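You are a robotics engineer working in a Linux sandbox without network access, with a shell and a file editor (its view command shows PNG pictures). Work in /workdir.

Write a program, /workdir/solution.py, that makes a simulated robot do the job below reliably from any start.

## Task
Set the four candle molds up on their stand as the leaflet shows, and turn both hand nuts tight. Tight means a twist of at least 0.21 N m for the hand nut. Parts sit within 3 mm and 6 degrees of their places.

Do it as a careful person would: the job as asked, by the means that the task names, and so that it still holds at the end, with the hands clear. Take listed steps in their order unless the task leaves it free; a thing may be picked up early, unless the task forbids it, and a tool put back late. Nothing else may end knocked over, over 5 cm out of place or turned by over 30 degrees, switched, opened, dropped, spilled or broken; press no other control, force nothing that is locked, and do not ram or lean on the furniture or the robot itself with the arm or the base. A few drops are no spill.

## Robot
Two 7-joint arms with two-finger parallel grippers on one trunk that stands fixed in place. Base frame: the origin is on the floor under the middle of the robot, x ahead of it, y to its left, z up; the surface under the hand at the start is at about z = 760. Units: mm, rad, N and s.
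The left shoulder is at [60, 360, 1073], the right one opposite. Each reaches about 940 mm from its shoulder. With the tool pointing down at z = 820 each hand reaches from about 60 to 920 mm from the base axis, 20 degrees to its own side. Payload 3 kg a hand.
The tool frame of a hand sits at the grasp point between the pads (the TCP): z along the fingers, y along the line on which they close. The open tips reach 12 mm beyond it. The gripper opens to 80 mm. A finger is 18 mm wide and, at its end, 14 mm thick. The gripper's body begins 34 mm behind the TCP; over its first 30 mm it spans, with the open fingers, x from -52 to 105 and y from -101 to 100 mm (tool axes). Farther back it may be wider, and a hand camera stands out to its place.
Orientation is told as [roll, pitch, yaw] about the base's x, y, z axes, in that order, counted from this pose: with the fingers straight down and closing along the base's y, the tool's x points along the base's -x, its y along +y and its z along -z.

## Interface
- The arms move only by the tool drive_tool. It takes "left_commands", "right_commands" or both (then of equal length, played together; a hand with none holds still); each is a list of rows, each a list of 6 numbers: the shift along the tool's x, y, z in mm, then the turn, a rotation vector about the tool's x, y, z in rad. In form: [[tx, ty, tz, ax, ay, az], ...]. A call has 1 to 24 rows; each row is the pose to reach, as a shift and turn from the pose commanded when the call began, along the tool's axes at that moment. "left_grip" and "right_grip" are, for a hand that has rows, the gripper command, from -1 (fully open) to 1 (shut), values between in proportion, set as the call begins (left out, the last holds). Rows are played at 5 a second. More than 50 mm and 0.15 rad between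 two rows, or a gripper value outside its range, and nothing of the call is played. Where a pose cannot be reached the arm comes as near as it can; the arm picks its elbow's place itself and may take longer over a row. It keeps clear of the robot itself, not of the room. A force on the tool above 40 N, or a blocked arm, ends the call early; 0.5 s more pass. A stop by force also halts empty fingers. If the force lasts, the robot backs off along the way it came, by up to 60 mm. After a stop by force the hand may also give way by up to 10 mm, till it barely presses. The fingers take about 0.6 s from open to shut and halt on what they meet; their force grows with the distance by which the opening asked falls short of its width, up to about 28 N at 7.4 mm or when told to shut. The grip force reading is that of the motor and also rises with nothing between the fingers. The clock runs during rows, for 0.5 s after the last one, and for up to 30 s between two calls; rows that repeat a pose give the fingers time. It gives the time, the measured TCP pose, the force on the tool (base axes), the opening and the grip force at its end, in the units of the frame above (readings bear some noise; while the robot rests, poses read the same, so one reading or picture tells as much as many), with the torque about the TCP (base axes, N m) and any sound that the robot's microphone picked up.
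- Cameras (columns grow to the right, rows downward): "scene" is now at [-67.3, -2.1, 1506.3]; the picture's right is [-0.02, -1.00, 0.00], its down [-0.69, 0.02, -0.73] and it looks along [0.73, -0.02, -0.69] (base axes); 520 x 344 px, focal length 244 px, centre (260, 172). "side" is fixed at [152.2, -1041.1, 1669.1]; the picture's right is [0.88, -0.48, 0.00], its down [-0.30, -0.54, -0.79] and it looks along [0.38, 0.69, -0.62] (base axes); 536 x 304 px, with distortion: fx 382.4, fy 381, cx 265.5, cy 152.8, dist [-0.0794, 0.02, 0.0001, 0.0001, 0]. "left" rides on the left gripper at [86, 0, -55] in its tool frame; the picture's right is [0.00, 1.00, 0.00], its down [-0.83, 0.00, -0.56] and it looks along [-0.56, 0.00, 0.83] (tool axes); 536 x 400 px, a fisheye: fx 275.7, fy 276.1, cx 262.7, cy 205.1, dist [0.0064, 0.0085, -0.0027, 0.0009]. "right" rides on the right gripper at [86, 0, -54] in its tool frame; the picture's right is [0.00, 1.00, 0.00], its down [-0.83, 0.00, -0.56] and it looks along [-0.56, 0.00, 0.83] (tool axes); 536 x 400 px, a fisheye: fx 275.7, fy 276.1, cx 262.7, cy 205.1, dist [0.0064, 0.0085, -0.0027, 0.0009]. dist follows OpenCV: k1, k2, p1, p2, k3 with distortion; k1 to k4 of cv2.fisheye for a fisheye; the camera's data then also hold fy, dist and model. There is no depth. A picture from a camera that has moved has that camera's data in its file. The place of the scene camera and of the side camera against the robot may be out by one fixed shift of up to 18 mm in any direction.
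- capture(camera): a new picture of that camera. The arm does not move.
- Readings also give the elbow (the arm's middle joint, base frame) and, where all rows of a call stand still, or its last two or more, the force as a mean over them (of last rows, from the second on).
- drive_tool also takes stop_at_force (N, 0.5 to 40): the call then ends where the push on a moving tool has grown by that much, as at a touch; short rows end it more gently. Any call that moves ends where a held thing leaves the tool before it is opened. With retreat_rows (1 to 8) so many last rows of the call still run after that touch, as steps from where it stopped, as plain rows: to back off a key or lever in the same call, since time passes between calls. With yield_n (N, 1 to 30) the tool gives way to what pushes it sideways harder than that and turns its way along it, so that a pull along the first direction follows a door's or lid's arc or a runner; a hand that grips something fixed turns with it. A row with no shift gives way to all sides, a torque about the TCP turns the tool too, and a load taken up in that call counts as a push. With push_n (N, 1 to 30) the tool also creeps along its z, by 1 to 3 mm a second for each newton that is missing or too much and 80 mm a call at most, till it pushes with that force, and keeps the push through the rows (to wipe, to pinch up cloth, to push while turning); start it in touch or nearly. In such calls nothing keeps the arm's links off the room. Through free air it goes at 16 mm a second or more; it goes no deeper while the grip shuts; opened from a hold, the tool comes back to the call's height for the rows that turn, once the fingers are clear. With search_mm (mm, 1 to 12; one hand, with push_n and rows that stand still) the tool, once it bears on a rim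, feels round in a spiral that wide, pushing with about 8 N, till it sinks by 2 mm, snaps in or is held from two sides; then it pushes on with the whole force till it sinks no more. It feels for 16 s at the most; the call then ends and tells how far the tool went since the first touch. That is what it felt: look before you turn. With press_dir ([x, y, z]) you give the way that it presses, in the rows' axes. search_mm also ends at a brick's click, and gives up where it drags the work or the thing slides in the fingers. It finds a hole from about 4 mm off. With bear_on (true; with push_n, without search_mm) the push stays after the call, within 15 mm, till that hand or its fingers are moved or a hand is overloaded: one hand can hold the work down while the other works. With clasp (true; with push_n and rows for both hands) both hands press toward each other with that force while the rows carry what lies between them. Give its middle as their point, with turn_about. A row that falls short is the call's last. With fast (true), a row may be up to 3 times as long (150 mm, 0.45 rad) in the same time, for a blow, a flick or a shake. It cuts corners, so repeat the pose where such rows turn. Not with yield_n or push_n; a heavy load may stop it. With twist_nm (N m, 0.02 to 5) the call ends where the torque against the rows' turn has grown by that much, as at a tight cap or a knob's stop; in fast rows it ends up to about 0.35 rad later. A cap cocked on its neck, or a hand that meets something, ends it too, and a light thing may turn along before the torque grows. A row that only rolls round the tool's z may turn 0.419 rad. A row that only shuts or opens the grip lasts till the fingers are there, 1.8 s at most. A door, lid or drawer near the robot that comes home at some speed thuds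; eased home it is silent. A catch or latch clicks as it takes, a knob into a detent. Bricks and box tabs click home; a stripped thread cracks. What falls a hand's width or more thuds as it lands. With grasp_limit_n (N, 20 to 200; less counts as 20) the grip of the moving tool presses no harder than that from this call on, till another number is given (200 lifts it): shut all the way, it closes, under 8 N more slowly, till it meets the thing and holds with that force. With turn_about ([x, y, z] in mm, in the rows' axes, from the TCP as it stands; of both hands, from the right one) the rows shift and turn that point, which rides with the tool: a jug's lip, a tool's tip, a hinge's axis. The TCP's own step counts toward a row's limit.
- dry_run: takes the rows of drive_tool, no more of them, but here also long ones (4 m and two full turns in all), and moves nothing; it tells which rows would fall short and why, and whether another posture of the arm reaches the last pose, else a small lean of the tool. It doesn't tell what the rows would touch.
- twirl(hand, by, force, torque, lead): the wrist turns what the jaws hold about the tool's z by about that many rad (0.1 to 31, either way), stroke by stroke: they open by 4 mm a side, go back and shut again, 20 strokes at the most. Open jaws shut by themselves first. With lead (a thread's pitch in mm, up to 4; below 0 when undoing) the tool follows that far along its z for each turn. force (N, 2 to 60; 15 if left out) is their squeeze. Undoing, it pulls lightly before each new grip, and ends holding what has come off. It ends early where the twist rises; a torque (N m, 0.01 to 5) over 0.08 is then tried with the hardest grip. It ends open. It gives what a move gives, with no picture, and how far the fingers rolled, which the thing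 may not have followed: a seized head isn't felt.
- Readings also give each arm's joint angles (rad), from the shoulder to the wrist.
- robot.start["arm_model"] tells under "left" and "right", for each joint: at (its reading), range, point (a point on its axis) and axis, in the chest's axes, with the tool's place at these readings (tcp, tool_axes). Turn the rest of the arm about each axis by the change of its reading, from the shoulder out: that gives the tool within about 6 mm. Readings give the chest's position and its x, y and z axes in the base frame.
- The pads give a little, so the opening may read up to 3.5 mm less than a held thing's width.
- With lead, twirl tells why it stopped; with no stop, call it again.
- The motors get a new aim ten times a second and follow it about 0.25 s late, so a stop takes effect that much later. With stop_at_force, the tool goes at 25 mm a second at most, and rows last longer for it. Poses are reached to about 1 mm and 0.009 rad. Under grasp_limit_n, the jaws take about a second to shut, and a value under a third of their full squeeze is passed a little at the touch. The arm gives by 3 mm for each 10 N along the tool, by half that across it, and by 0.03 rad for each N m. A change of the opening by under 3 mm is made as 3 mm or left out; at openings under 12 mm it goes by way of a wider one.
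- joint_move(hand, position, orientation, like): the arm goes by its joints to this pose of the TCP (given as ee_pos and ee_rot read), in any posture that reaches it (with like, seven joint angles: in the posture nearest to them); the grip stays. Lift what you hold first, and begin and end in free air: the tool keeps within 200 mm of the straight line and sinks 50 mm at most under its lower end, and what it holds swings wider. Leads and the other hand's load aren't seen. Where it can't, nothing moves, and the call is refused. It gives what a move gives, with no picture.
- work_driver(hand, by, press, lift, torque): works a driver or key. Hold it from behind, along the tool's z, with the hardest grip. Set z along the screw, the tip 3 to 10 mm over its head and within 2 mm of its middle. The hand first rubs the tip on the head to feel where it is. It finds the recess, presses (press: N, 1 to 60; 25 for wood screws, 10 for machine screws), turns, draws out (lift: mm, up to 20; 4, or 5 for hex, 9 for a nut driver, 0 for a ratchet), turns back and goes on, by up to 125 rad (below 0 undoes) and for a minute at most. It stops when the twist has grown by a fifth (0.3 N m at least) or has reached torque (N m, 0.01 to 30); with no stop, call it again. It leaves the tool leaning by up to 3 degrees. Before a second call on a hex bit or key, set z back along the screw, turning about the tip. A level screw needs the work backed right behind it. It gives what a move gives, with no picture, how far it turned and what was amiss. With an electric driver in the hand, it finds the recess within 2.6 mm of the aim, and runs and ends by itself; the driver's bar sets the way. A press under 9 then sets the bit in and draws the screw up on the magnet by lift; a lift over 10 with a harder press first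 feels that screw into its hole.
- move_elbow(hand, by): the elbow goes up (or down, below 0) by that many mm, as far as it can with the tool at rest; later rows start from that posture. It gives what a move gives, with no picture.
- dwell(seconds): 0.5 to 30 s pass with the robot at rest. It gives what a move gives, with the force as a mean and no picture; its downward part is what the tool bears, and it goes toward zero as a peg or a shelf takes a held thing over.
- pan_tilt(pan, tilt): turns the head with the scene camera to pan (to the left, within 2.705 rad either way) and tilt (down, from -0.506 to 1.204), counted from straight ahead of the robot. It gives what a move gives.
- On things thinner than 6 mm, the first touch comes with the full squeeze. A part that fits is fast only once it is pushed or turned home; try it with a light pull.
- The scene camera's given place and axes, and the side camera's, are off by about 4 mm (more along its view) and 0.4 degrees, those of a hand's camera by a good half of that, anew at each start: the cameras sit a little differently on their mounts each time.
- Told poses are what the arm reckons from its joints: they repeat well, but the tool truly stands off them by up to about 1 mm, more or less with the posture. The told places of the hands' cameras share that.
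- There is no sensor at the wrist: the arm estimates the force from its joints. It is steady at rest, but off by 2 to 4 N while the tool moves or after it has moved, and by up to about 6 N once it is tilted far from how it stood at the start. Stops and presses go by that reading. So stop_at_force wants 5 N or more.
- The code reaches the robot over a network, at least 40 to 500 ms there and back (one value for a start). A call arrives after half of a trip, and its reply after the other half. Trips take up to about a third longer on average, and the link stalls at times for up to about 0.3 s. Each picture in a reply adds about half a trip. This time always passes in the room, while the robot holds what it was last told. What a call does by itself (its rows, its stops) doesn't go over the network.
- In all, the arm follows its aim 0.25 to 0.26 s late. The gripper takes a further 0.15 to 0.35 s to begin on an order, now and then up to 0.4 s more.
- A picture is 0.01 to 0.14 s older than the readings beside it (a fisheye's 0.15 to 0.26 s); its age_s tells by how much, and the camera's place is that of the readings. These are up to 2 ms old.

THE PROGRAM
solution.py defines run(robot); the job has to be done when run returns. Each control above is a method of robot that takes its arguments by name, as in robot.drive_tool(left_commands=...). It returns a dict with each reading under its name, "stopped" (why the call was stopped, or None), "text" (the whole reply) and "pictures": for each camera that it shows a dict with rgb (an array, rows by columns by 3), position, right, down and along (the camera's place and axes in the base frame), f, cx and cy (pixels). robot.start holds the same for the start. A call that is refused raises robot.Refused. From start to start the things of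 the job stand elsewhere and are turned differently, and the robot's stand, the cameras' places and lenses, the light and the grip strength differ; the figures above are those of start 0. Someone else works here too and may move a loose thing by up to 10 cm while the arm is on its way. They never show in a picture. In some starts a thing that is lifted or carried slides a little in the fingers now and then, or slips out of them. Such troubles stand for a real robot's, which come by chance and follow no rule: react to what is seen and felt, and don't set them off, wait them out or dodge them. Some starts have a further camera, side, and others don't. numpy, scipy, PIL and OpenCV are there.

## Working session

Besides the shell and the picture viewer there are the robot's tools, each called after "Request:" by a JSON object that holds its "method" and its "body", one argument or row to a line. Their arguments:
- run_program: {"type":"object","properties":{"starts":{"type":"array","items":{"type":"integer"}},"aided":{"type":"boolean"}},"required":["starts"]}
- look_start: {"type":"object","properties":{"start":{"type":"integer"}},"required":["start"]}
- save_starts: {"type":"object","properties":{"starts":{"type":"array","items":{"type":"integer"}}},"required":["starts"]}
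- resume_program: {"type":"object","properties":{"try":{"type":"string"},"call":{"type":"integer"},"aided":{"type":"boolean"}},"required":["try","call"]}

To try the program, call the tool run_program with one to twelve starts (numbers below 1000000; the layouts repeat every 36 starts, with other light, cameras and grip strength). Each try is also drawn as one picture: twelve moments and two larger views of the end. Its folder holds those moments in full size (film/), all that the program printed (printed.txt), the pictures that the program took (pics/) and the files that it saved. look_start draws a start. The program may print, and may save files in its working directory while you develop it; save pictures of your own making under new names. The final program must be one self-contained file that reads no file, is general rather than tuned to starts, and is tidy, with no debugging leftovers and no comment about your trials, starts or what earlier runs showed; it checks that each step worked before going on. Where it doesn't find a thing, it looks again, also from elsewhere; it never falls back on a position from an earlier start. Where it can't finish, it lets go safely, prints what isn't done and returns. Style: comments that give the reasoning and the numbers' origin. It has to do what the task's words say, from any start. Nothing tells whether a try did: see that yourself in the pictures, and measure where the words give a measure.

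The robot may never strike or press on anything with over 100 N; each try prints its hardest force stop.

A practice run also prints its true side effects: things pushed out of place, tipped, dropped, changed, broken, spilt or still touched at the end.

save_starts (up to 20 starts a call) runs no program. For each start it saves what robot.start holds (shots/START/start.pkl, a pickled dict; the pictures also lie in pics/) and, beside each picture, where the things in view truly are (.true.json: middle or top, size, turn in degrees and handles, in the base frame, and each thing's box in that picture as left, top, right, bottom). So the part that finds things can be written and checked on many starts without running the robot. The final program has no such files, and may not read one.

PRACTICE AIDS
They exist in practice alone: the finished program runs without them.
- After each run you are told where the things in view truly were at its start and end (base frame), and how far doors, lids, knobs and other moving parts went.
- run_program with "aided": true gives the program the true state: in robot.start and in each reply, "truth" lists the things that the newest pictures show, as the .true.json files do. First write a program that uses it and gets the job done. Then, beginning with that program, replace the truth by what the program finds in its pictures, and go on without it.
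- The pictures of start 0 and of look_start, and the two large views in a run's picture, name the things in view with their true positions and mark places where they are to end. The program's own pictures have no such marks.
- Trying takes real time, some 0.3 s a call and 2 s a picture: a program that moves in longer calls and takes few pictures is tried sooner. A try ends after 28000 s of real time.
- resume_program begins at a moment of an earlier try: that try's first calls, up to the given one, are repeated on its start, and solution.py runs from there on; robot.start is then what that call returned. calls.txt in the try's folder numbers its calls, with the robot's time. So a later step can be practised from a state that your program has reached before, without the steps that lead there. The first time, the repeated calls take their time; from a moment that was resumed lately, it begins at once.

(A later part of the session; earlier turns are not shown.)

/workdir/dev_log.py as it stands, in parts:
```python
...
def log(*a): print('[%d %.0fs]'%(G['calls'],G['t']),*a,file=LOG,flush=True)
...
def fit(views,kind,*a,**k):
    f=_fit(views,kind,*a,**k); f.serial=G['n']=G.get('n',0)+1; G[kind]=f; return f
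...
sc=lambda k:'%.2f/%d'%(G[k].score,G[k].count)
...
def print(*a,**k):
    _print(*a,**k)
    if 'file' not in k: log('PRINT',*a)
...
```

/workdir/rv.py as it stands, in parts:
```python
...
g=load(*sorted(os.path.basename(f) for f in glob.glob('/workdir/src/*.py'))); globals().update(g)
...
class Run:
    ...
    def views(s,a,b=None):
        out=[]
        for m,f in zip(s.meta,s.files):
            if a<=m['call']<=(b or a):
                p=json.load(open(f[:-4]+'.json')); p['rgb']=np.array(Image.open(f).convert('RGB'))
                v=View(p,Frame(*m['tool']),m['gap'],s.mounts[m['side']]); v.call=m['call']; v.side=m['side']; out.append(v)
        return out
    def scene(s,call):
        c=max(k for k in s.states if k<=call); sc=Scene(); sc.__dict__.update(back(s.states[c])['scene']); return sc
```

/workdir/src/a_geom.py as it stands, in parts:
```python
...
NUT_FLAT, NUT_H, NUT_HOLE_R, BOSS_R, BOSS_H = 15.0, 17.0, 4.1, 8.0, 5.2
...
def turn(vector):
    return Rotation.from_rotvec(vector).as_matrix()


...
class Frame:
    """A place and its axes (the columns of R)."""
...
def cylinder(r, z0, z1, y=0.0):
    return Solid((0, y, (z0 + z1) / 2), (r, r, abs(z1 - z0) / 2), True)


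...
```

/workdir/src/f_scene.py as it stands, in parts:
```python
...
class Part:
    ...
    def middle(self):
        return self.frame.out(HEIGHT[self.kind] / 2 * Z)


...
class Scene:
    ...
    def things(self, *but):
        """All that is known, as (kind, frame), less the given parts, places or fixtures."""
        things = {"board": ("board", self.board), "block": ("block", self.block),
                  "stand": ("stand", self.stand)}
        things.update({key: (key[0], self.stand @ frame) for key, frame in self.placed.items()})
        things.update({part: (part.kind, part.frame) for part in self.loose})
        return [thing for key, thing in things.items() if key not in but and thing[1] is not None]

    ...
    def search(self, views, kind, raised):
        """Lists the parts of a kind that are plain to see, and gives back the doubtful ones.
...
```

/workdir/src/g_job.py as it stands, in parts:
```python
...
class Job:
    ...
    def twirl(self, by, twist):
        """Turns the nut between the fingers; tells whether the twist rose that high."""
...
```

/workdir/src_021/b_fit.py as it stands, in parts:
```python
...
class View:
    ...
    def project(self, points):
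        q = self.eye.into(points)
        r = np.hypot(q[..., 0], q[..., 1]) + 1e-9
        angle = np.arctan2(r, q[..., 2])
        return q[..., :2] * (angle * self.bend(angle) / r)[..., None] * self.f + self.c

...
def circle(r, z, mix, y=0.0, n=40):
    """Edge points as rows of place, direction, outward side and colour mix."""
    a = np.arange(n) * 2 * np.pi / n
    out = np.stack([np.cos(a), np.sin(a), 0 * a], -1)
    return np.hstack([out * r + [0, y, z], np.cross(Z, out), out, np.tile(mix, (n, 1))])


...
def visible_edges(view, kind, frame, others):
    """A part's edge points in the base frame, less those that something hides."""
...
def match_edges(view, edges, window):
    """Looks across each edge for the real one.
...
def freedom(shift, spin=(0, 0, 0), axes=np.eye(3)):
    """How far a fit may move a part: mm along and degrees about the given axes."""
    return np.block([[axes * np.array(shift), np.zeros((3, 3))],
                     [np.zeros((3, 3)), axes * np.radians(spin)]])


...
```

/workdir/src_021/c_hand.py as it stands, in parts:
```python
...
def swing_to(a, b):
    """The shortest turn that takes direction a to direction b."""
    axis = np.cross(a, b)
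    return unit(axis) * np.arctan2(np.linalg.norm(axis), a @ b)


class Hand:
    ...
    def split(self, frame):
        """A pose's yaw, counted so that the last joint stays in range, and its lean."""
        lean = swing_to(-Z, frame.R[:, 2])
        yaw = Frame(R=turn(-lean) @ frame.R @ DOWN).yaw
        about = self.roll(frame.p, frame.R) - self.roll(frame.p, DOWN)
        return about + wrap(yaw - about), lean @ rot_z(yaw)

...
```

```bash
cd /workdir && ls runs/022_start151 runs/022_start151/film; ls runs/022_start151/pics | tail -42 | head -20; sed -n '505,517p' runs/022_start151/calls.txt | cut -c1-300; grep -h "twirl" runs/02[12]_*/log.txt | sed -E 's/^\[[0-9]+ [0-9]+s\] +//' | sed -E "s/\['fingers.*//" | sort | uniq -c; cat rv.py
```

```text
runs/022_start151:
calls.txt
film
film.png
log.txt
pics
printed.txt
solution.py
state.pkl

runs/022_start151/film:
00_0s.png
01_39s.png
02_100s.png
03_172s.png
04_244s.png
05_341s.png
06_494s.png
07_696s.png
08_909s.png
09_1184s.png
10_1411s.png
11_1617s.png
665_right.json
665_right.png
667_right.json
667_right.png
669_right.json
669_right.png
671_right.json
671_right.png
673_right.json
673_right.png
675_right.json
675_right.png
679_left.json
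679_left.png
681_left.json
681_left.png
683_left.json
683_left.png
685_left.json
685_left.png
505 1292.2 s capture
506 1298.2 s drive_tool
507 1299.7 s drive_tool
508 1301.0 s drive_tool
509 1301.1 s capture
510 1304.1 s drive_tool
511 1340.5 s twirl
512 1342.0 s drive_tool
513 1347.6 s drive_tool
514 1350.7 s drive_tool
515 1352.5 s drive_tool
516 1352.7 s capture
517 1354.8 s drive_tool
     93 stop twirl None 
      2 stop twirl the grip shut on nothing 
     64 stop twirl the twist at the wrist rose to the torque asked for 
# views and states of a run, for offline work
from dbg import *
import sys,time,glob,os,json
g=load(*sorted(os.path.basename(f) for f in glob.glob('/workdir/src/*.py'))); globals().update(g)
np.set_printoptions(precision=1,suppress=True,linewidth=200)
def back(o):
    if isinstance(o,tuple) and o and isinstance(o[0],str) and o[0]=='F': return Frame(o[1],o[2])
    if isinstance(o,tuple) and o and isinstance(o[0],str) and o[0]=='P': p=Part.__new__(Part); p.__dict__.update(back(o[1])); return p
    if isinstance(o,dict): return {k:back(v) for k,v in o.items()}
    if isinstance(o,(list,tuple)): return type(o)(back(v) for v in o)
    return o
class Run:
    def __init__(s,name):
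        s.d=sorted(glob.glob('/workdir/runs/%s*'%name))[0]; st=pickle.load(open(s.d+'/state.pkl','rb')); s.states=st['states'] or {}
        fs=sorted((f for f in glob.glob(s.d+'/pics/*.png') if not os.path.basename(f).startswith('000')),key=lambda f:int(os.path.basename(f).split('_')[0]))
        s.meta=st['views']; s.files=fs[-len(s.meta):] if len(fs)>=len(s.meta) else fs
        s.mounts={m['side']:Frame(*m['mount']) for m in s.meta}
    def views(s,a,b=None):
        out=[]
        for m,f in zip(s.meta,s.files):
            if a<=m['call']<=(b or a):
                p=json.load(open(f[:-4]+'.json')); p['rgb']=np.array(Image.open(f).convert('RGB'))
                v=View(p,Frame(*m['tool']),m['gap'],s.mounts[m['side']]); v.call=m['call']; v.side=m['side']; out.append(v)
        return out
    def scene(s,call):
        c=max(k for k in s.states if k<=call); sc=Scene(); sc.__dict__.update(back(s.states[c])['scene']); return sc
```

View /workdir/runs/022_start151/film.png

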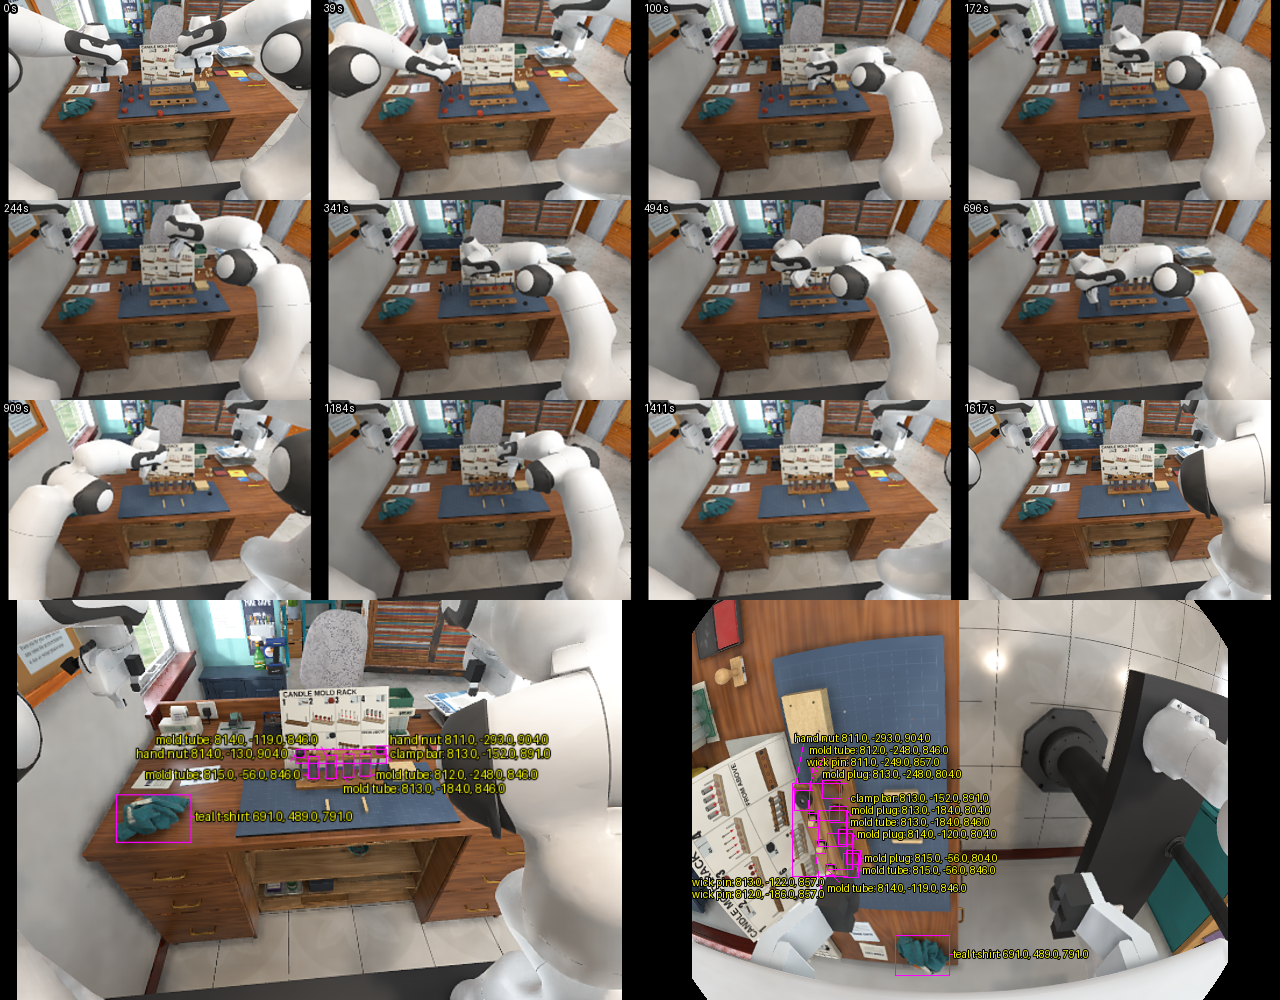

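```bash
cd /workdir && grep -l "shut on nothing" runs/*/log.txt; for f in runs/022_start166/log.txt runs/022_start158/log.txt runs/022_start161/log.txt; do echo == $f; awk '/MOVE turn/{f=1} f' $f | grep -v "feel\|^\[[0-9]* [0-9]*s\]    stand" | cut -c1-200; done
```

```text
runs/016_start39/log.txt
runs/022_start151/log.txt
runs/022_start166/log.txt
== runs/022_start166/log.txt
[484 961s] MOVE turn 140.0 False
[487 964s]    placed nut 140.0 True [-0.2 -0.4  0.8] 0.95/80 err [ 0.3 -1.8  1.9] tilt 0.0/0
[489 1037s]   stop twirl None ['fingers rolled: 20.944', 'strokes: 7'] [799.3, -21.6, 925.8] [0.16, -0.18, 0.09]
[490 1106s]   stop twirl the grip shut on nothing ['fingers rolled: 9.146', 'strokes: 6'] [800.0, -19.9, 927.8] [0.2, -0.17, 0.02]
[495 1117s]    placed nut 140.0 True [ 0.  -0.1 -4.6] 0.79/80 err [ 0.9 -1.2  2.4] tilt 0.0/0
[497 1153s]   stop twirl None ['fingers rolled: 9.564', 'strokes: 4'] [801.9, -19.3, 920.4] [-0.02, -0.19, 0.02]
[502 1165s]    placed nut 140.0 True [ 0.1 -0.1 -6.7] 0.82/80 err [ 0.7 -1.1  2.3] tilt 0.0/0
[502 1165s] MOVE turn -140.0 True
[506 1174s]    placed nut -140.0 True [0.1 0.2 1.8] 0.28/80 err [0.8 0.  1.8] tilt 0.0/2
[508 1244s]   stop twirl None ['fingers rolled: 18.675', 'strokes: 7'] [795.2, -299.5, 921.0] [0.04, -0.09, 0.03]
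[509 1312s]   stop twirl None ['fingers rolled: 12.566', 'strokes: 7'] [793.1, -299.5, 917.9] [0.0, -0.18, 0.12]
[510 1380s]   stop twirl None ['fingers rolled: 7.313', 'strokes: 7'] [792.1, -299.6, 917.7] [0.05, -0.04, 0.07]
[511 1407s]   stop twirl the twist at the wrist rose to the torque asked for ['fingers rolled: 1.518', 'strokes: 3'] [791.1, -298.8, 918.3] [0.18, 0.0, -0.05]
[515 1414s]    placed nut -140.0 True [ 0.3 -0.1 -6.7] 0.76/80 err [ 0.9 -0.3  2.4] tilt 0.0/0
[515 1414s] MOVE turn 140.0 True
[519 1422s]    placed nut 140.0 True [-0.  -0.2 -6.6] 0.79/80 err [ 0.8 -1.5  2.5] tilt 0.0/0
[521 1473s]   stop twirl the twist at the wrist rose to the torque asked for ['fingers rolled: 5.131', 'strokes: 6'] [801.2, -20.6, 919.6] [0.19, -0.04, -0.09]
[526 1483s]    placed nut 140.0 True [ 0.  -0.1 -6.3] 0.80/80 err [ 0.3 -1.3  2.7] tilt 0.0/0
[526 1483s] MOVE turn -140.0 True
[530 1493s]    placed nut -140.0 True [ 0.  -0.  -6.5] 0.82/80 err [ 1.2 -0.2  2.6] tilt 0.0/0
[532 1567s]   stop twirl the twist at the wrist rose to the torque asked for ['fingers rolled: 6.213', 'strokes: 9'] [789.8, -298.9, 915.5] [0.06, -0.17, 0.02]
[536 1573s]    placed nut -140.0 True [ 0.1 -0.  -6.6] 0.82/80 err [ 0.7 -0.9  2.6] tilt 0.0/0
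[538 1579s] PRINT Done.
[538 1579s] END cpu 137 elbow 363.1 [('bar', 0.0), ('nut', -140.0), ('nut', 140.0), ('pin', -96.0), ('pin', -32.0), ('pin', 32.0), ('pin', 96.0), ('plug', -96.0), ('plug', -32.0), ('plug', 32.0), ('pl
== runs/022_start158/log.txt
[421 801s] MOVE turn 140.0 False
[424 805s]    placed nut 140.0 True [ 0.1 -0.4 -0.1] 0.93/80 err [-0.9 -0.9  0.5] tilt 0.0/0
[426 878s]   stop twirl None ['fingers rolled: 20.769', 'strokes: 7'] [794.8, -19.8, 920.6] [0.03, 0.01, -0.14]
[427 930s]   stop twirl None ['fingers rolled: 11.397', 'strokes: 5'] [794.2, -20.3, 920.1] [0.09, 0.09, -0.08]
[432 942s]    placed nut 140.0 True [ 0.3 -0.3 -6.4] 0.79/80 err [-0.9 -0.4  1.1] tilt 0.0/0
[432 942s] MOVE turn -140.0 True
[436 950s]    placed nut -140.0 True [ 0.6 -0.2 -0.5] 0.89/80 err [-0.5  1.2  0.1] tilt 0.0/0
[438 1021s]   stop twirl None ['fingers rolled: 18.5', 'strokes: 7'] [798.1, -299.1, 918.2] [0.22, -0.01, -0.07]
[439 1086s]   stop twirl None ['fingers rolled: 15.708', 'strokes: 6'] [797.8, -299.4, 914.6] [0.28, -0.17, 0.08]
[440 1126s]   stop twirl the twist at the wrist rose to the torque asked for ['fingers rolled: 4.992', 'strokes: 4'] [797.7, -299.7, 913.8] [0.18, -0.06, -0.05]
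[444 1133s]    placed nut -140.0 True [ 0.4 -0.3 -8.1] 0.90/80 err [-1.   0.5  0.4] tilt 0.0/0
[444 1133s] MOVE turn 140.0 True
[448 1141s]    placed nut 140.0 True [ 0.2 -0.4 -6.5] 0.84/80 err [-0.9 -0.8 -0. ] tilt 0.0/0
[450 1182s]   stop twirl the twist at the wrist rose to the torque asked for ['fingers rolled: 5.114', 'strokes: 5'] [795.1, -20.3, 916.3] [0.07, -0.01, 0.01]
[455 1193s]    placed nut 140.0 True [ 0.1 -0.4 -7.1] 0.72/80 err [-1.1 -0.8  0.3] tilt 0.0/0
[455 1193s] MOVE turn -140.0 True
[459 1202s]    placed nut -140.0 True [ 0.4 -0.2 -7.9] 0.86/80 err [-0.9  0.3  0.6] tilt 0.0/0
[461 1220s]   stop twirl the twist at the wrist rose to the torque asked for ['fingers rolled: 0.628', 'strokes: 2'] [797.2, -299.9, 914.3] [0.06, -0.1, -0.08]
[465 1226s]    placed nut -140.0 True [ 0.3 -0.  -7.9] 0.86/80 err [-1.5  0.1  0.6] tilt 0.0/0
[467 1231s] PRINT Done.
[467 1231s] END cpu 112 elbow 368.1 [('bar', 0.0), ('nut', -140.0), ('nut', 140.0), ('pin', -96.0), ('pin', -32.0), ('pin', 32.0), ('pin', 96.0), ('plug', -96.0), ('plug', -32.0), ('plug', 32.0), ('pl
== runs/022_start161/log.txt
[556 1364s] MOVE turn 140.0 False
[559 1368s]    placed nut 140.0 True [ 0.  -0.2  0.5] 0.69/80 err [0.  0.3 1. ] tilt 0.0/0
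[561 1438s]   stop twirl None ['fingers rolled: 18.151', 'strokes: 7'] [800.3, 79.8, 918.8] [0.13, -0.01, -0.12]
[562 1501s]   stop twirl None ['fingers rolled: 15.882', 'strokes: 6'] [798.8, 80.2, 916.6] [0.07, 0.14, -0.13]
[563 1516s]   stop twirl None ['fingers rolled: 0.995', 'strokes: 1'] [798.9, 80.1, 916.7] [0.19, -0.06, -0.12]
[568 1526s]    placed nut 140.0 True [ 0.2 -0.1 -6.5] 0.70/80 err [-0.2  0.9  1.1] tilt 0.0/0
[568 1526s] MOVE turn -140.0 True
[572 1537s]    placed nut -140.0 True [ 0.2  0.2 -0.1] 0.88/80 err [-1.3  1.1  0.5] tilt 0.0/0
[574 1606s]   stop twirl None ['fingers rolled: 18.326', 'strokes: 7'] [798.3, -200.1, 917.7] [-0.31, -0.05, -0.07]
[575 1669s]   stop twirl None ['fingers rolled: 15.882', 'strokes: 6'] [798.3, -200.1, 914.2] [-0.3, 0.14, -0.08]
[576 1707s]   stop twirl the twist at the wrist rose to the torque asked for ['fingers rolled: 4.451', 'strokes: 4'] [797.5, -200.9, 912.9] [-0.14, 0.07, -0.05]
[580 1712s]    placed nut -140.0 True [ 0.2 -0.  -7.6] 0.79/80 err [-1.4  0.8  1. ] tilt 0.0/0
[580 1712s] MOVE turn 140.0 True
[584 1723s]    placed nut 140.0 True [ 0.  -0.  -6.4] 0.68/80 err [-0.3  0.9  1.2] tilt 0.0/0
[586 1778s]   stop twirl the twist at the wrist rose to the torque asked for ['fingers rolled: 6.248', 'strokes: 6'] [798.5, 80.7, 916.3] [0.14, 0.13, -0.19]
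[590 1785s]    placed nut 140.0 True [ 0.1 -0.1 -6.6] 0.78/80 err [ 0.4 -0.2  1. ] tilt 0.0/0
[590 1785s] MOVE turn -140.0 True
[594 1797s]    placed nut -140.0 True [ 0.2  0.  -7.5] 0.74/80 err [-0.5 -0.2  1.1] tilt 0.0/0
[596 1861s]   stop twirl the twist at the wrist rose to the torque asked for ['fingers rolled: 6.632', 'strokes: 7'] [797.7, -199.9, 913.9] [-0.29, 0.06, -0.04]
[600 1869s]    placed nut -140.0 True [ 0.3  0.  -7.6] 0.69/80 err [-0.8  0.7  1. ] tilt 0.0/0
[602 1875s] PRINT Done.
[602 1875s] END cpu 299 elbow 391.0 [('bar', 0.0), ('nut', -140.0), ('nut', 140.0), ('pin', -96.0), ('pin', -32.0), ('pin', 32.0), ('pin', 96.0), ('plug', -96.0), ('plug', -32.0), ('plug', 32.0), ('pl
```

```bash
cd /workdir && cat > t37.py <<'EOF'
import re,glob,ast,numpy as np
for f in sorted(glob.glob('runs/02[12]_*/log.txt')):
    out=''; last=None
    for l in open(f):
        if 'MOVE turn' in l: out+=' |'+l.split('turn')[1].strip()[:2]
        m=re.search(r'stop twirl (.*?) \[.fingers rolled: ([-\d.]+).*strokes: (\d+).\] (\[.*?\]) (\[.*\])',l)
        if m:
            p=np.array(ast.literal_eval(m[4])); out+=' %s%.0f/%s(%.0f,%.0f,%.1f)'%({'N':'','t':'T' if 'twist' in m[1] else 'NOTHING'}[m[1][0]],float(m[2]),m[3],p[0]-800,p[1],p[2]-900)
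    print(f[5:17],out)
EOF
python3 t37.py
```

```text
021_start114  |14 21/7(-3,-20,19.8) 14/6(-6,-21,16.9) |-1 18/7(-1,-300,19.7) 16/6(-2,-301,17.3) T3/4(-2,-300,17.0) |14 T3/3(-6,-21,16.2) |-1 T4/8(-3,-301,15.0)
021_start117  |14 16/6(-1,30,20.6) 16/6(-1,30,17.6) |-1 18/7(-0,-250,19.8) 16/6(-0,-251,17.2) T6/4(-1,-250,15.8) |14 T3/4(-2,30,16.2) |-1 T0/2(-1,-250,15.0)
021_start119  |14 16/6(-1,30,18.6) 15/6(1,30,15.7) |-1 18/7(-0,-252,18.8) 16/6(-0,-251,16.3) T4/4(-1,-251,15.5) |14 T7/5(-2,32,14.5) |-1 T2/3(-1,-251,14.0)
021_start129  |14 21/7(0,-21,19.0) 16/6(-3,-20,17.1) 1/2(-4,-21,17.1) |-1 18/7(-0,-300,18.3) 16/6(-1,-301,15.2) T4/4(-1,-301,15.3) |14 T2/3(-3,-20,13.9) |-1 T3/4(-1,-301,12.8)
021_start131  |14 18/7(-1,-20,20.3) 16/6(-2,-20,17.1) 3/3(-2,-21,17.3) |-1 18/7(1,-300,18.9) 16/6(0,-300,15.7) T3/4(-0,-300,15.0) |14 T2/3(-2,-20,15.7) |-1 T0/2(0,-300,14.9)
021_start133  |14 18/7(-0,80,18.8) 15/6(-2,80,16.2) |-1 18/7(-0,-200,19.0) 16/6(-0,-200,14.9) T4/4(-0,-199,13.9) |14 T5/4(-2,79,15.6) |-1 T7/8(-2,-201,14.5)
021_start134  |14 21/7(-2,-20,19.3) 13/5(-4,-21,17.2) |-1 18/7(-0,-300,17.6) 16/6(-0,-300,14.0) T4/4(-0,-300,12.6) |14 T3/3(-4,-20,14.9) |-1 T0/2(0,-300,14.0)
021_start136  |14 21/7(-4,-21,23.4) 13/6(-4,-20,23.8) |-1 18/7(-1,-300,19.2) 16/6(-1,-300,16.7) T4/4(-1,-301,15.8) |14 T4/3(-5,-21,16.2) |-1 T0/2(-1,-300,14.9)
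021_start137 
021_start139  |14 21/7(-2,-20,19.5) 11/5(-4,-20,18.1) |-1 18/7(-0,-300,16.0) 16/6(-0,-300,14.1) T4/4(-1,-300,13.9) |14 T6/4(-4,-20,14.7) |-1 T1/3(-1,-300,14.6)
021_start142  |14 16/6(-1,29,20.2) 13/6(-1,30,18.9) |-1 18/7(-2,-251,20.3) 16/6(-3,-252,18.3) T4/5(-3,-252,18.0) |14 T7/7(0,29,17.0) |-1 T4/4(-3,-252,15.4)
021_start143  |14 18/7(0,-72,18.4) 16/6(-0,-70,15.3) |-1 18/7(-0,-351,17.4) 16/6(-1,-351,13.2) T3/3(-1,-350,12.7) |14 T5/4(-0,-71,14.3) |-1 T6/6(-2,-352,13.3)
022_start145 
022_start151  |14 21/7(-1,-19,20.2) 16/6(-3,-20,17.3) |-1 18/7(0,-299,17.5) 16/6(0,-299,14.2) T4/4(0,-299,13.7) |14 NOTHING5/3(-9,-23,19.2) |14 |14 |14 |14 |14
022_start157  |14 21/7(-3,-20,19.9) 12/5(-4,-20,19.4) |-1 18/7(1,-300,17.1) 16/6(1,-299,13.6) T4/4(1,-300,13.2) |14 T4/3(-4,-20,13.4) |-1 T0/2(0,-300,13.1)
022_start158  |14 21/7(-5,-20,20.6) 11/5(-6,-20,20.1) |-1 18/7(-2,-299,18.2) 16/6(-2,-299,14.6) T5/4(-2,-300,13.8) |14 T5/5(-5,-20,16.3) |-1 T1/2(-3,-300,14.3)
022_start159  |14 21/7(-1,-19,19.2) 12/5(-2,-19,16.7) |-1 18/7(-0,-299,17.9) 16/6(-0,-300,15.3) T4/4(-1,-300,14.3) |14 T4/5(-3,-20,16.0) |-1 T0/2(-1,-300,14.3)
022_start160  |14 21/7(-3,-20,22.6) 16/6(-4,-19,21.5) 1/2(-3,-20,21.4) |-1 18/7(-2,-300,17.5) 16/6(-2,-300,14.4) T4/4(-2,-300,13.5) |14 T5/6(-2,-21,16.4) |-1 T0/2(-2,-299,13.8)
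022_start161  |14 18/7(0,80,18.8) 16/6(-1,80,16.6) 1/1(-1,80,16.7) |-1 18/7(-2,-200,17.7) 16/6(-2,-200,14.2) T4/4(-2,-201,12.9) |14 T6/6(-2,81,16.3) |-1 T7/7(-2,-200,13.9)
022_start166  |14 21/7(-1,-22,25.8) NOTHING9/6(0,-20,27.8) 10/4(2,-19,20.4) |-1 19/7(-5,-300,21.0) 13/7(-7,-300,17.9) 7/7(-8,-300,17.7) T2/3(-9,-299,18.3) |14 T5/6(1,-21,19.6) |-1 T6/9(-10,-299,15.5)
022_start168  |14 21/7(-3,-19,21.4) 13/6(-4,-20,20.9) |-1 18/7(-1,-299,18.4) 16/6(-1,-299,16.0) T4/4(-2,-299,15.0) |14 T4/3(-4,-19,16.2) |-1 T1/2(-3,-299,14.8)
022_start171  |14 21/7(-3,-21,20.4) 14/6(-5,-21,18.5) |-1 18/7(0,-299,18.1) 16/6(-1,-301,15.5) T3/4(-1,-300,14.9) |14 T3/3(-6,-21,15.6) |-1 T3/6(-2,-299,15.4)
022_start173  |14 21/7(-2,-19,20.4) 15/6(-3,-19,17.8) |-1 19/7(-1,-300,17.9) 16/6(-1,-301,13.9) T5/4(-1,-300,13.4) |14 T1/2(-3,-20,16.3) |-1 T0/2(-1,-300,14.6)
022_start174  |14 21/7(-3,-21,20.4) 14/6(-5,-21,22.7) |-1 18/7(1,-301,19.8) 16/6(1,-301,18.9) T4/4(0,-301,18.6) |14 T3/3(-4,-22,14.8) |-1 T3/5(1,-300,14.6)
```

```bash
cd /workdir && cp solution.py /tmp/solution_022.py && cp -r src src_022 && cat > solution.py <<'EOF'
def run(robot):
    keys=('time','right_ee_pos','right_ee_rot','right_contact_force','right_torque','right_finger_gap','right_joint angles','right_elbow')
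    print({k:robot.start[k] for k in keys})
    robot.capture(camera='right')
    r=robot.twirl(hand='right',by=22.6,force=20,torque=0.35,lead=1.25)
    print(r['text'])
    robot.capture(camera='right')
EOF
```

```text
(no output)
```

Request:
{"method": "resume_program", "body": {
  "try": "022_start151",
  "call": 510,
  "aided": true
}}

```text
start 151: the program ran to its end; ended at 1345 s after 3 calls; force stops 0; side effects: none; picture: runs/023_start151/film.png
truly, at the start (base frame, mm): mold plug middle [748.0, 58.0, 784.0], turned 93.0 degrees; wick pin middle [860.0, -373.0, 837.0], turned -90.0 degrees; mold tube middle [834.0, 65.0, 812.0], turned -19.0 degrees; mold plug middle [720.0, 130.0, 784.0], turned -90.0 degrees; wick pin middle [858.0, -428.0, 837.0], turned -90.0 degrees; mold tube middle [797.0, 126.0, 812.0], turned -71.0 degrees; mold plug middle [625.0, 164.0, 784.0], turned -4.0 degrees; wick pin middle [812.0, -373.0, 837.0], turned -90.0 degrees; mold tube middle [837.0, 192.0, 812.0], turned 95.0 degrees; mold plug middle [582.0, -63.0, 784.0], turned -131.0 degrees; wick pin middle [811.0, -428.0, 837.0], turned -90.0 degrees; mold tube middle [748.0, 191.0, 812.0], turned -33.0 degrees; clamp bar middle [670.0, -160.0, 789.0], turned -90.0 degrees; hand nut middle [643.0, -376.0, 780.0], turned -142.0 degrees; hand nut middle [712.0, -485.0, 780.0], turned -54.0 degrees; blue project board middle [740.0, -160.0, 780.0], turned -90.0 degrees
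truly, at the end (base frame, mm): mold plug middle [797.0, -63.0, 804.0], turned 125.0 degrees; wick pin middle [798.0, -65.0, 857.0], turned -85.0 degrees; mold tube middle [798.0, -191.0, 846.0], turned -119.0 degrees; mold plug middle [798.0, -127.0, 804.0], turned 173.0 degrees; wick pin middle [799.0, -129.0, 857.0], turned -97.0 degrees; mold tube middle [799.0, -127.0, 846.0], turned -80.0 degrees; mold plug middle [800.0, -255.0, 804.0], turned -164.0 degrees; wick pin middle [799.0, -194.0, 857.0], turned -69.0 degrees; mold tube middle [797.0, -63.0, 846.0], turned -153.0 degrees; mold plug middle [799.0, -191.0, 804.0], turned -136.0 degrees; wick pin middle [800.0, -253.0, 857.0], turned -63.0 degrees; mold tube middle [800.0, -255.0, 846.0], turned 32.0 degrees; clamp bar middle [798.0, -159.0, 891.0], turned -89.0 degrees; hand nut middle [799.0, -300.0, 904.0], turned 180.0 degrees; hand nut middle [796.0, -20.0, 904.0], turned 157.0 degrees; mold stand middle [798.0, -160.0, 841.0], turned -89.0 degrees
{'time': 1304.1, 'right_ee_pos': [795.4, -19.5, 915.7], 'right_ee_rot': [0.005, 0.08, -2.429], 'right_contact_force': [-0.8, 1.0, 0.3], 'right_torque': [-0.13, -0.02, -0.06], 'right_finger_gap': 42.2, 'right_joint angles': [0.166, 1.14, 0.6, 0.805, -0.553, 1.239, -3.257], 'right_elbow': [363.9, -262.0, 1143.0]}
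time: 1344.9
left_ee_pos: [660.5, 380.2, 1198.7]
left_ee_rot: [0.0, -0.003, -1.568]
left_contact_force: [-3.2, 0.8, 1.3]
left_mean force: [-3.18, 0.8, 1.35]
left_torque: [-0.02, -0.7, 0.17]
left_finger_gap: 79.7
left_gripper_force: 0.1
left_joint angles: [0.234, 0.129, -0.29, 1.583, 0.04, 1.435, -1.628]
left_elbow: [181.0, 355.1, 1376.1]
right_ee_pos: [796.1, -21.0, 916.2]
right_ee_rot: [-0.038, -0.052, 1.536]
right_contact_force: [-0.9, 0.3, -1.0]
right_mean force: [-0.5, 0.31, -0.99]
right_torque: [-0.11, -0.04, 0.04]
right_finger_gap: 47.3
right_gripper_force: 0.1
right_joint angles: [0.305, 1.11, 0.279, 0.754, -0.232, 1.243, -1.04]
right_elbow: [357.1, -243.1, 1141.9]
chest position: [0.0, 0.0, 1072.9]
chest axes: [[1.0, 0.0, 0.0], [0.0, 1.0, 0.0], [0.0, 0.0, 1.0]]
head pan, tilt: [-0.082, 0.749]
fingers rolled: 5.306
strokes: 5
stopped: the twist at the wrist rose to the torque asked for
```

```bash
cd /workdir && cat > solution.py <<'EOF'
import numpy as np
def run(robot):
    r=robot.twirl(hand='right',by=22.6,force=20,torque=0.35,lead=1.25)
    print([l for l in r['text'].split('\n') if not l.startswith(('left','chest','head'))])
    robot.capture(camera='right')
EOF
```

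```text
(no output)
```

Request:
{"method": "resume_program", "body": {
  "try": "022_start151",
  "call": 510
}}

```text
start 151: the program ran to its end; ended at 1341 s after 2 calls; force stops 0; side effects: mold nut1 is still touched; picture: runs/024_start151/film.png
truly, at the start (base frame, mm): mold plug middle [748.0, 58.0, 784.0], turned 93.0 degrees; wick pin middle [860.0, -373.0, 837.0], turned -90.0 degrees; mold tube middle [834.0, 65.0, 812.0], turned -19.0 degrees; mold plug middle [720.0, 130.0, 784.0], turned -90.0 degrees; wick pin middle [858.0, -428.0, 837.0], turned -90.0 degrees; mold tube middle [797.0, 126.0, 812.0], turned -71.0 degrees; mold plug middle [625.0, 164.0, 784.0], turned -4.0 degrees; wick pin middle [812.0, -373.0, 837.0], turned -90.0 degrees; mold tube middle [837.0, 192.0, 812.0], turned 95.0 degrees; mold plug middle [582.0, -63.0, 784.0], turned -131.0 degrees; wick pin middle [811.0, -428.0, 837.0], turned -90.0 degrees; mold tube middle [748.0, 191.0, 812.0], turned -33.0 degrees; clamp bar middle [670.0, -160.0, 789.0], turned -90.0 degrees; hand nut middle [643.0, -376.0, 780.0], turned -142.0 degrees; hand nut middle [712.0, -485.0, 780.0], turned -54.0 degrees; blue project board middle [740.0, -160.0, 780.0], turned -90.0 degrees
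truly, at the end (base frame, mm): mold plug middle [815.0, -56.0, 804.0], turned 124.0 degrees; wick pin middle [815.0, -58.0, 857.0], turned -103.0 degrees; mold tube middle [813.0, -184.0, 846.0], turned -120.0 degrees; mold plug middle [814.0, -120.0, 804.0], turned 172.0 degrees; wick pin middle [813.0, -122.0, 857.0], turned -98.0 degrees; mold tube middle [814.0, -119.0, 846.0], turned -82.0 degrees; mold plug middle [813.0, -248.0, 804.0], turned -166.0 degrees; wick pin middle [812.0, -186.0, 857.0], turned -70.0 degrees; mold tube middle [815.0, -56.0, 846.0], turned -154.0 degrees; mold plug middle [813.0, -184.0, 804.0], turned -137.0 degrees; wick pin middle [811.0, -249.0, 857.0], turned -66.0 degrees; mold tube middle [812.0, -248.0, 846.0], turned 31.0 degrees; clamp bar middle [813.0, -152.0, 891.0], turned -91.0 degrees; hand nut middle [811.0, -293.0, 904.0], turned 179.0 degrees; hand nut middle [814.0, -13.0, 904.0], turned 165.0 degrees; mold stand middle [813.0, -153.0, 841.0], turned -91.0 degrees
['time: 1340.5', 'right_ee_pos: [791.0, -22.6, 918.9]', 'right_ee_rot: [0.03, -0.073, 0.312]', 'right_contact_force: [0.2, -1.5, 0.0]', 'right_mean force: [-0.11, -1.27, 0.03]', 'right_torque: [0.04, 0.14, 0.0]', 'right_finger_gap: 0.0', 'right_gripper_force: 23.7', 'right_joint angles: [0.365, 1.019, 0.122, 0.897, -0.091, 1.154, 0.147]', 'right_elbow: [348.1, -239.0, 1169.0]', 'fingers rolled: 5.149', 'strokes: 3', 'stopped: the grip shut on nothing']
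```

```bash
cd /workdir && cat dbg.py && cat > t38.py <<'EOF'
from rv import *
r=Run('022_start145'); sc=r.scene(426); p=sc.loose[0]
ims=[]
for v in r.views(429,433):
    e=visible_edges(v,'nut',p.frame,sc.things(p)); px=v.project(e[:,:3]); c=px.mean(0).astype(int); h=70
    im=np.clip(v.rgb*1.6,0,255).astype(np.uint8); pad=cv2.copyMakeBorder(im,h,h,h,h,0); crop=cv2.resize(pad[c[1]:c[1]+2*h,c[0]:c[0]+2*h],None,fx=3,fy=3,interpolation=cv2.INTER_CUBIC)
    o=crop.copy(); off,sure,_=match_edges(v,e,3)
    for q,a,b in zip(px,off,sure): cv2.circle(o,tuple(((q-c+h+.5)*3-.5).astype(int)),1,(0,255,0) if abs(a)<1.2 and b>.15 else (255,0,0),-1)
    ims.append(np.vstack([crop,o]))
Image.fromarray(np.hstack(ims)).save('v/n145.png')
EOF
python3 t38.py
```

```text
import pickle, numpy as np, cv2
from PIL import Image
def load(*names):
    g={}
    exec('\n'.join(open('/workdir/src/'+n).read() for n in names),g)
    return g
def draw(g,view,items,others=(),sc=4,pad=25,size=None):
    im=cv2.resize(np.clip(view.rgb,0,255).astype(np.uint8),None,fx=sc,fy=sc,interpolation=cv2.INTER_CUBIC)
    allp=[]
    for kind,fr in items:
        e=g['visible_edges'](view,kind,fr,others)
        if not len(e): continue
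        off,sure,_=g['match_edges'](view,e,2)
        px=view.project(e[:,:3]); allp.append(px)
        for p,o,s in zip(px,off,sure):
            c=(0,255,0) if abs(o)<1.2 and s>.15 else (255,0,255)
            cv2.circle(im,tuple(int(round(v)) for v in (p+.5)*sc-.5),1,c,-1)
    if allp and pad is not None:
        a=np.vstack(allp); lo=np.maximum(a.min(0)-pad,0); hi=a.max(0)+pad
        im=im[int(lo[1]*sc):int(hi[1]*sc),int(lo[0]*sc):int(hi[0]*sc)]
    return np.ascontiguousarray(im[::-1,::-1])
def sheet(ims,name,cols=4,cell=(390,390),labels=None):
    rows=(len(ims)+cols-1)//cols
    W=np.zeros((rows*cell[1],cols*cell[0],3),np.uint8)
    for k,im in enumerate(ims):
        s=min(cell[0]/im.shape[1],cell[1]/im.shape[0]); im=cv2.resize(im,(int(im.shape[1]*s),int(im.shape[0]*s)),interpolation=cv2.INTER_AREA if s<1 else cv2.INTER_CUBIC)
        y,x=k//cols*cell[1],k%cols*cell[0]; W[y:y+im.shape[0],x:x+im.shape[1]]=im
        if labels: cv2.putText(W,str(labels[k]),(x+3,y+14),0,0.45,(255,255,0),1)
    Image.fromarray(W).save(name)
```

View /workdir/v/n145.png

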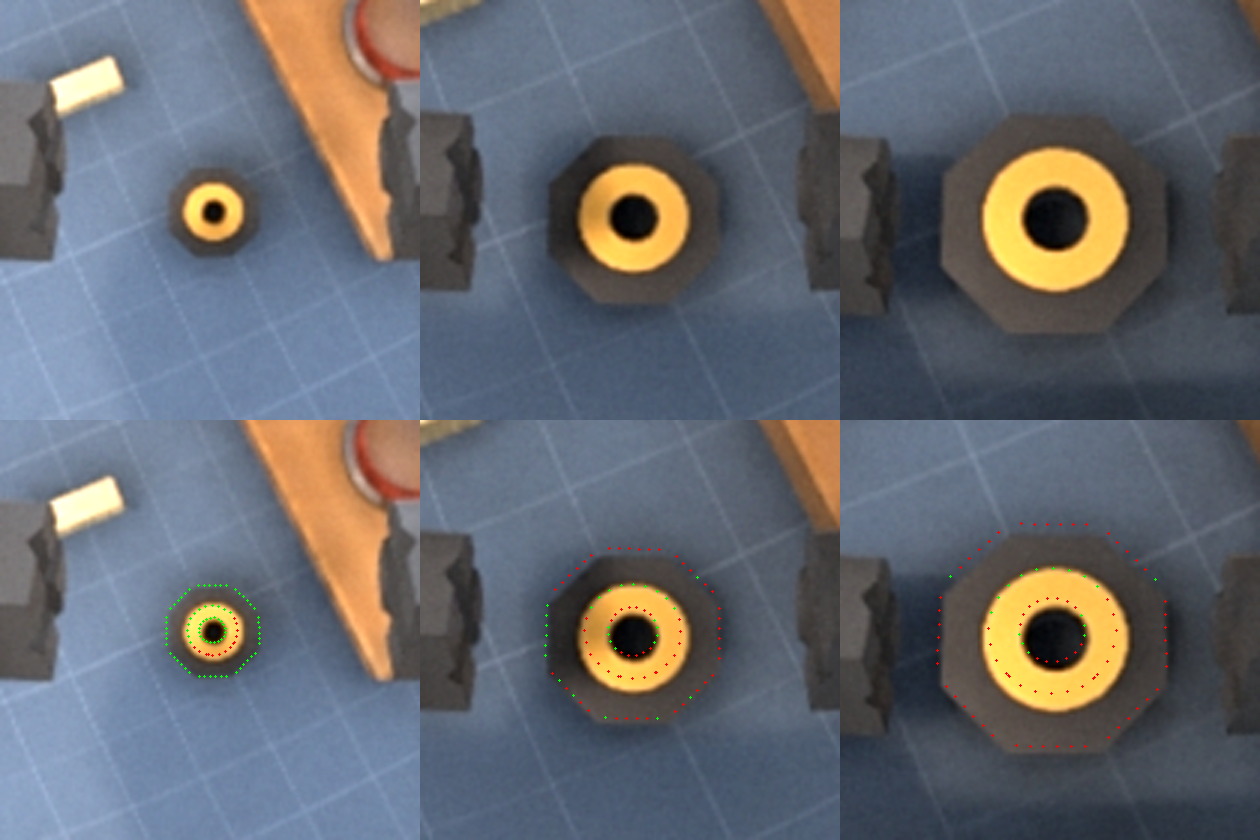

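```bash
cd /workdir && grep -h -A12 '"hand nut"' shots/*/pics/*scene.true.json 2>/dev/null | tr -d ' \n' | cut -c1-400; echo; cat > t39.py <<'EOF'
from rv import *
import itertools
r=Run('022_start145'); sc=r.scene(426); p=sc.loose[0]; oth=sc.things(p)
V=r.views(429,433); I=r.views(419,426); print(len(V),len(I))
r2=Run('022_start151'); s2=r2.scene(412); q=[p for p in s2.loose if p.middle[0]<680][0]; U=r2.views(413,420); o2=s2.things(q)
def setn(R,BH,H):
    g.update(BOSS_R=R,BOSS_H=BH,NUT_H=H); g['SOLIDS']['nut']=[cylinder(R,0,BH),cylinder(NUT_FLAT,BH,H)]; g['HEIGHT']['nut']=H
for R,BH,H in itertools.product((8,9,9.5),(3,4,5.2),(15,16,17)):
    setn(R,BH,H); fr=freedom((3,3,3),(0,0,10)); st=Frame(p.frame.p,turn(swing_to(p.frame.R[:,2],-Z))@p.frame.R)
    a=fit(V+I,'nut',st,fr,oth,(9,6,4,2.5,2)); b=fit(V,'nut',st,fr,oth,(9,6,4,2.5,2)); c=fit(V[-1:],'nut',b.frame,freedom((.5,.5,.5)),oth,(3,2)); u=fit(U,'nut',q.frame,fr,o2,(9,6,4,2.5,2))
    print(R,BH,H,'all %.2f z0 %.1f | near %.2f z0 %.1f last %.2f | upright %.2f z0 %.1f'%(a.score,a.frame.p[2]-H-sc.stand.p[2],b.score,b.frame.p[2]-H-sc.stand.p[2],c.score,u.score,u.frame.p[2]-s2.stand.p[2]))
EOF
python3 t39.py
```

```text
{"time_s":0.0,"things":[{"name":"moldplug","centre":[741.0,36.0,784.0],"size":[40.0,40.0,25.0],"yaw":-178.0,"tilt":0,"foot_top_z":[772.0,797.0],"box":[244,159,254,168]},{"name":"wickpin","centre":[860.0,-373.0,837.0],"size":[13.0,13.0,122.0],"yaw":-90.0,"tilt":2,"foot_top_z":[776.0,898.0]},{"name":"moldtube","centre":[853.0,77.0,812.0],"size":[37.0,36.0,80.0],"yaw":93.0,"tilt":0,"foot_top_z":[772.

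3 3
8 3 15 all 0.66 z0 0.4 | near 0.59 z0 -1.1 last 0.35 | upright 1.00 z0 1.7
8 3 16 all 0.65 z0 0.4 | near 0.59 z0 -2.1 last 0.35 | upright 0.93 z0 0.6
8 3 17 all 0.65 z0 -0.3 | near 0.59 z0 -3.1 last 0.35 | upright 0.86 z0 -0.3
8 4 15 all 0.64 z0 0.7 | near 0.59 z0 -0.3 last 0.35 | upright 0.97 z0 1.9
8 4 16 all 0.66 z0 0.3 | near 0.59 z0 -1.3 last 0.35 | upright 1.00 z0 0.7
8 4 17 all 0.67 z0 -0.3 | near 0.59 z0 -2.3 last 0.35 | upright 0.93 z0 -0.4
8 5.2 15 all 0.65 z0 1.3 | near 0.59 z0 0.9 last 0.35 | upright 0.85 z0 2.0
8 5.2 16 all 0.66 z0 0.6 | near 0.59 z0 -0.1 last 0.35 | upright 0.95 z0 0.9
8 5.2 17 all 0.67 z0 -0.2 | near 0.59 z0 -1.1 last 0.35 | upright 1.00 z0 -0.2
9 3 15 all 0.79 z0 0.3 | near 0.80 z0 1.2 last 0.61 | upright 1.00 z0 1.7
9 3 16 all 0.80 z0 -0.6 | near 0.80 z0 0.2 last 0.61 | upright 0.93 z0 0.6
9 3 17 all 0.77 z0 -1.5 | near 0.80 z0 -0.8 last 0.61 | upright 0.86 z0 -0.3
9 4 15 all 0.81 z0 0.9 | near 0.84 z0 1.0 last 0.67 | upright 0.97 z0 1.9
9 4 16 all 0.82 z0 0.1 | near 0.84 z0 -0.0 last 0.67 | upright 1.00 z0 0.7
9 4 17 all 0.82 z0 -0.9 | near 0.84 z0 -1.0 last 0.67 | upright 0.93 z0 -0.4
9 5.2 15 all 0.77 z0 1.5 | near 0.82 z0 1.3 last 0.65 | upright 0.84 z0 2.0
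9 5.2 16 all 0.77 z0 0.7 | near 0.82 z0 0.3 last 0.65 | upright 0.94 z0 0.9
9 5.2 17 all 0.78 z0 -0.2 | near 0.82 z0 -0.7 last 0.65 | upright 1.00 z0 -0.2
9.5 3 15 all 0.77 z0 -0.2 | near 0.81 z0 -3.1 last 0.65 | upright 1.00 z0 1.7
9.5 3 16 all 0.76 z0 -1.2 | near 0.81 z0 -4.1 last 0.65 | upright 0.93 z0 0.6
9.5 3 17 all 0.74 z0 -2.3 | near 0.81 z0 -5.1 last 0.65 | upright 0.86 z0 -0.3
9.5 4 15 all 0.77 z0 0.6 | near 0.82 z0 -2.5 last 0.65 | upright 0.97 z0 1.9
9.5 4 16 all 0.77 z0 -0.3 | near 0.82 z0 -3.5 last 0.65 | upright 1.00 z0 0.7
9.5 4 17 all 0.78 z0 -1.3 | near 0.82 z0 -4.5 last 0.65 | upright 0.93 z0 -0.4
9.5 5.2 15 all 0.76 z0 1.2 | near 0.82 z0 -1.6 last 0.66 | upright 0.83 z0 2.0
9.5 5.2 16 all 0.76 z0 0.4 | near 0.82 z0 -2.6 last 0.66 | upright 0.93 z0 0.9
9.5 5.2 17 all 0.76 z0 -0.5 | near 0.82 z0 -3.6 last 0.66 | upright 0.99 z0 -0.2
```

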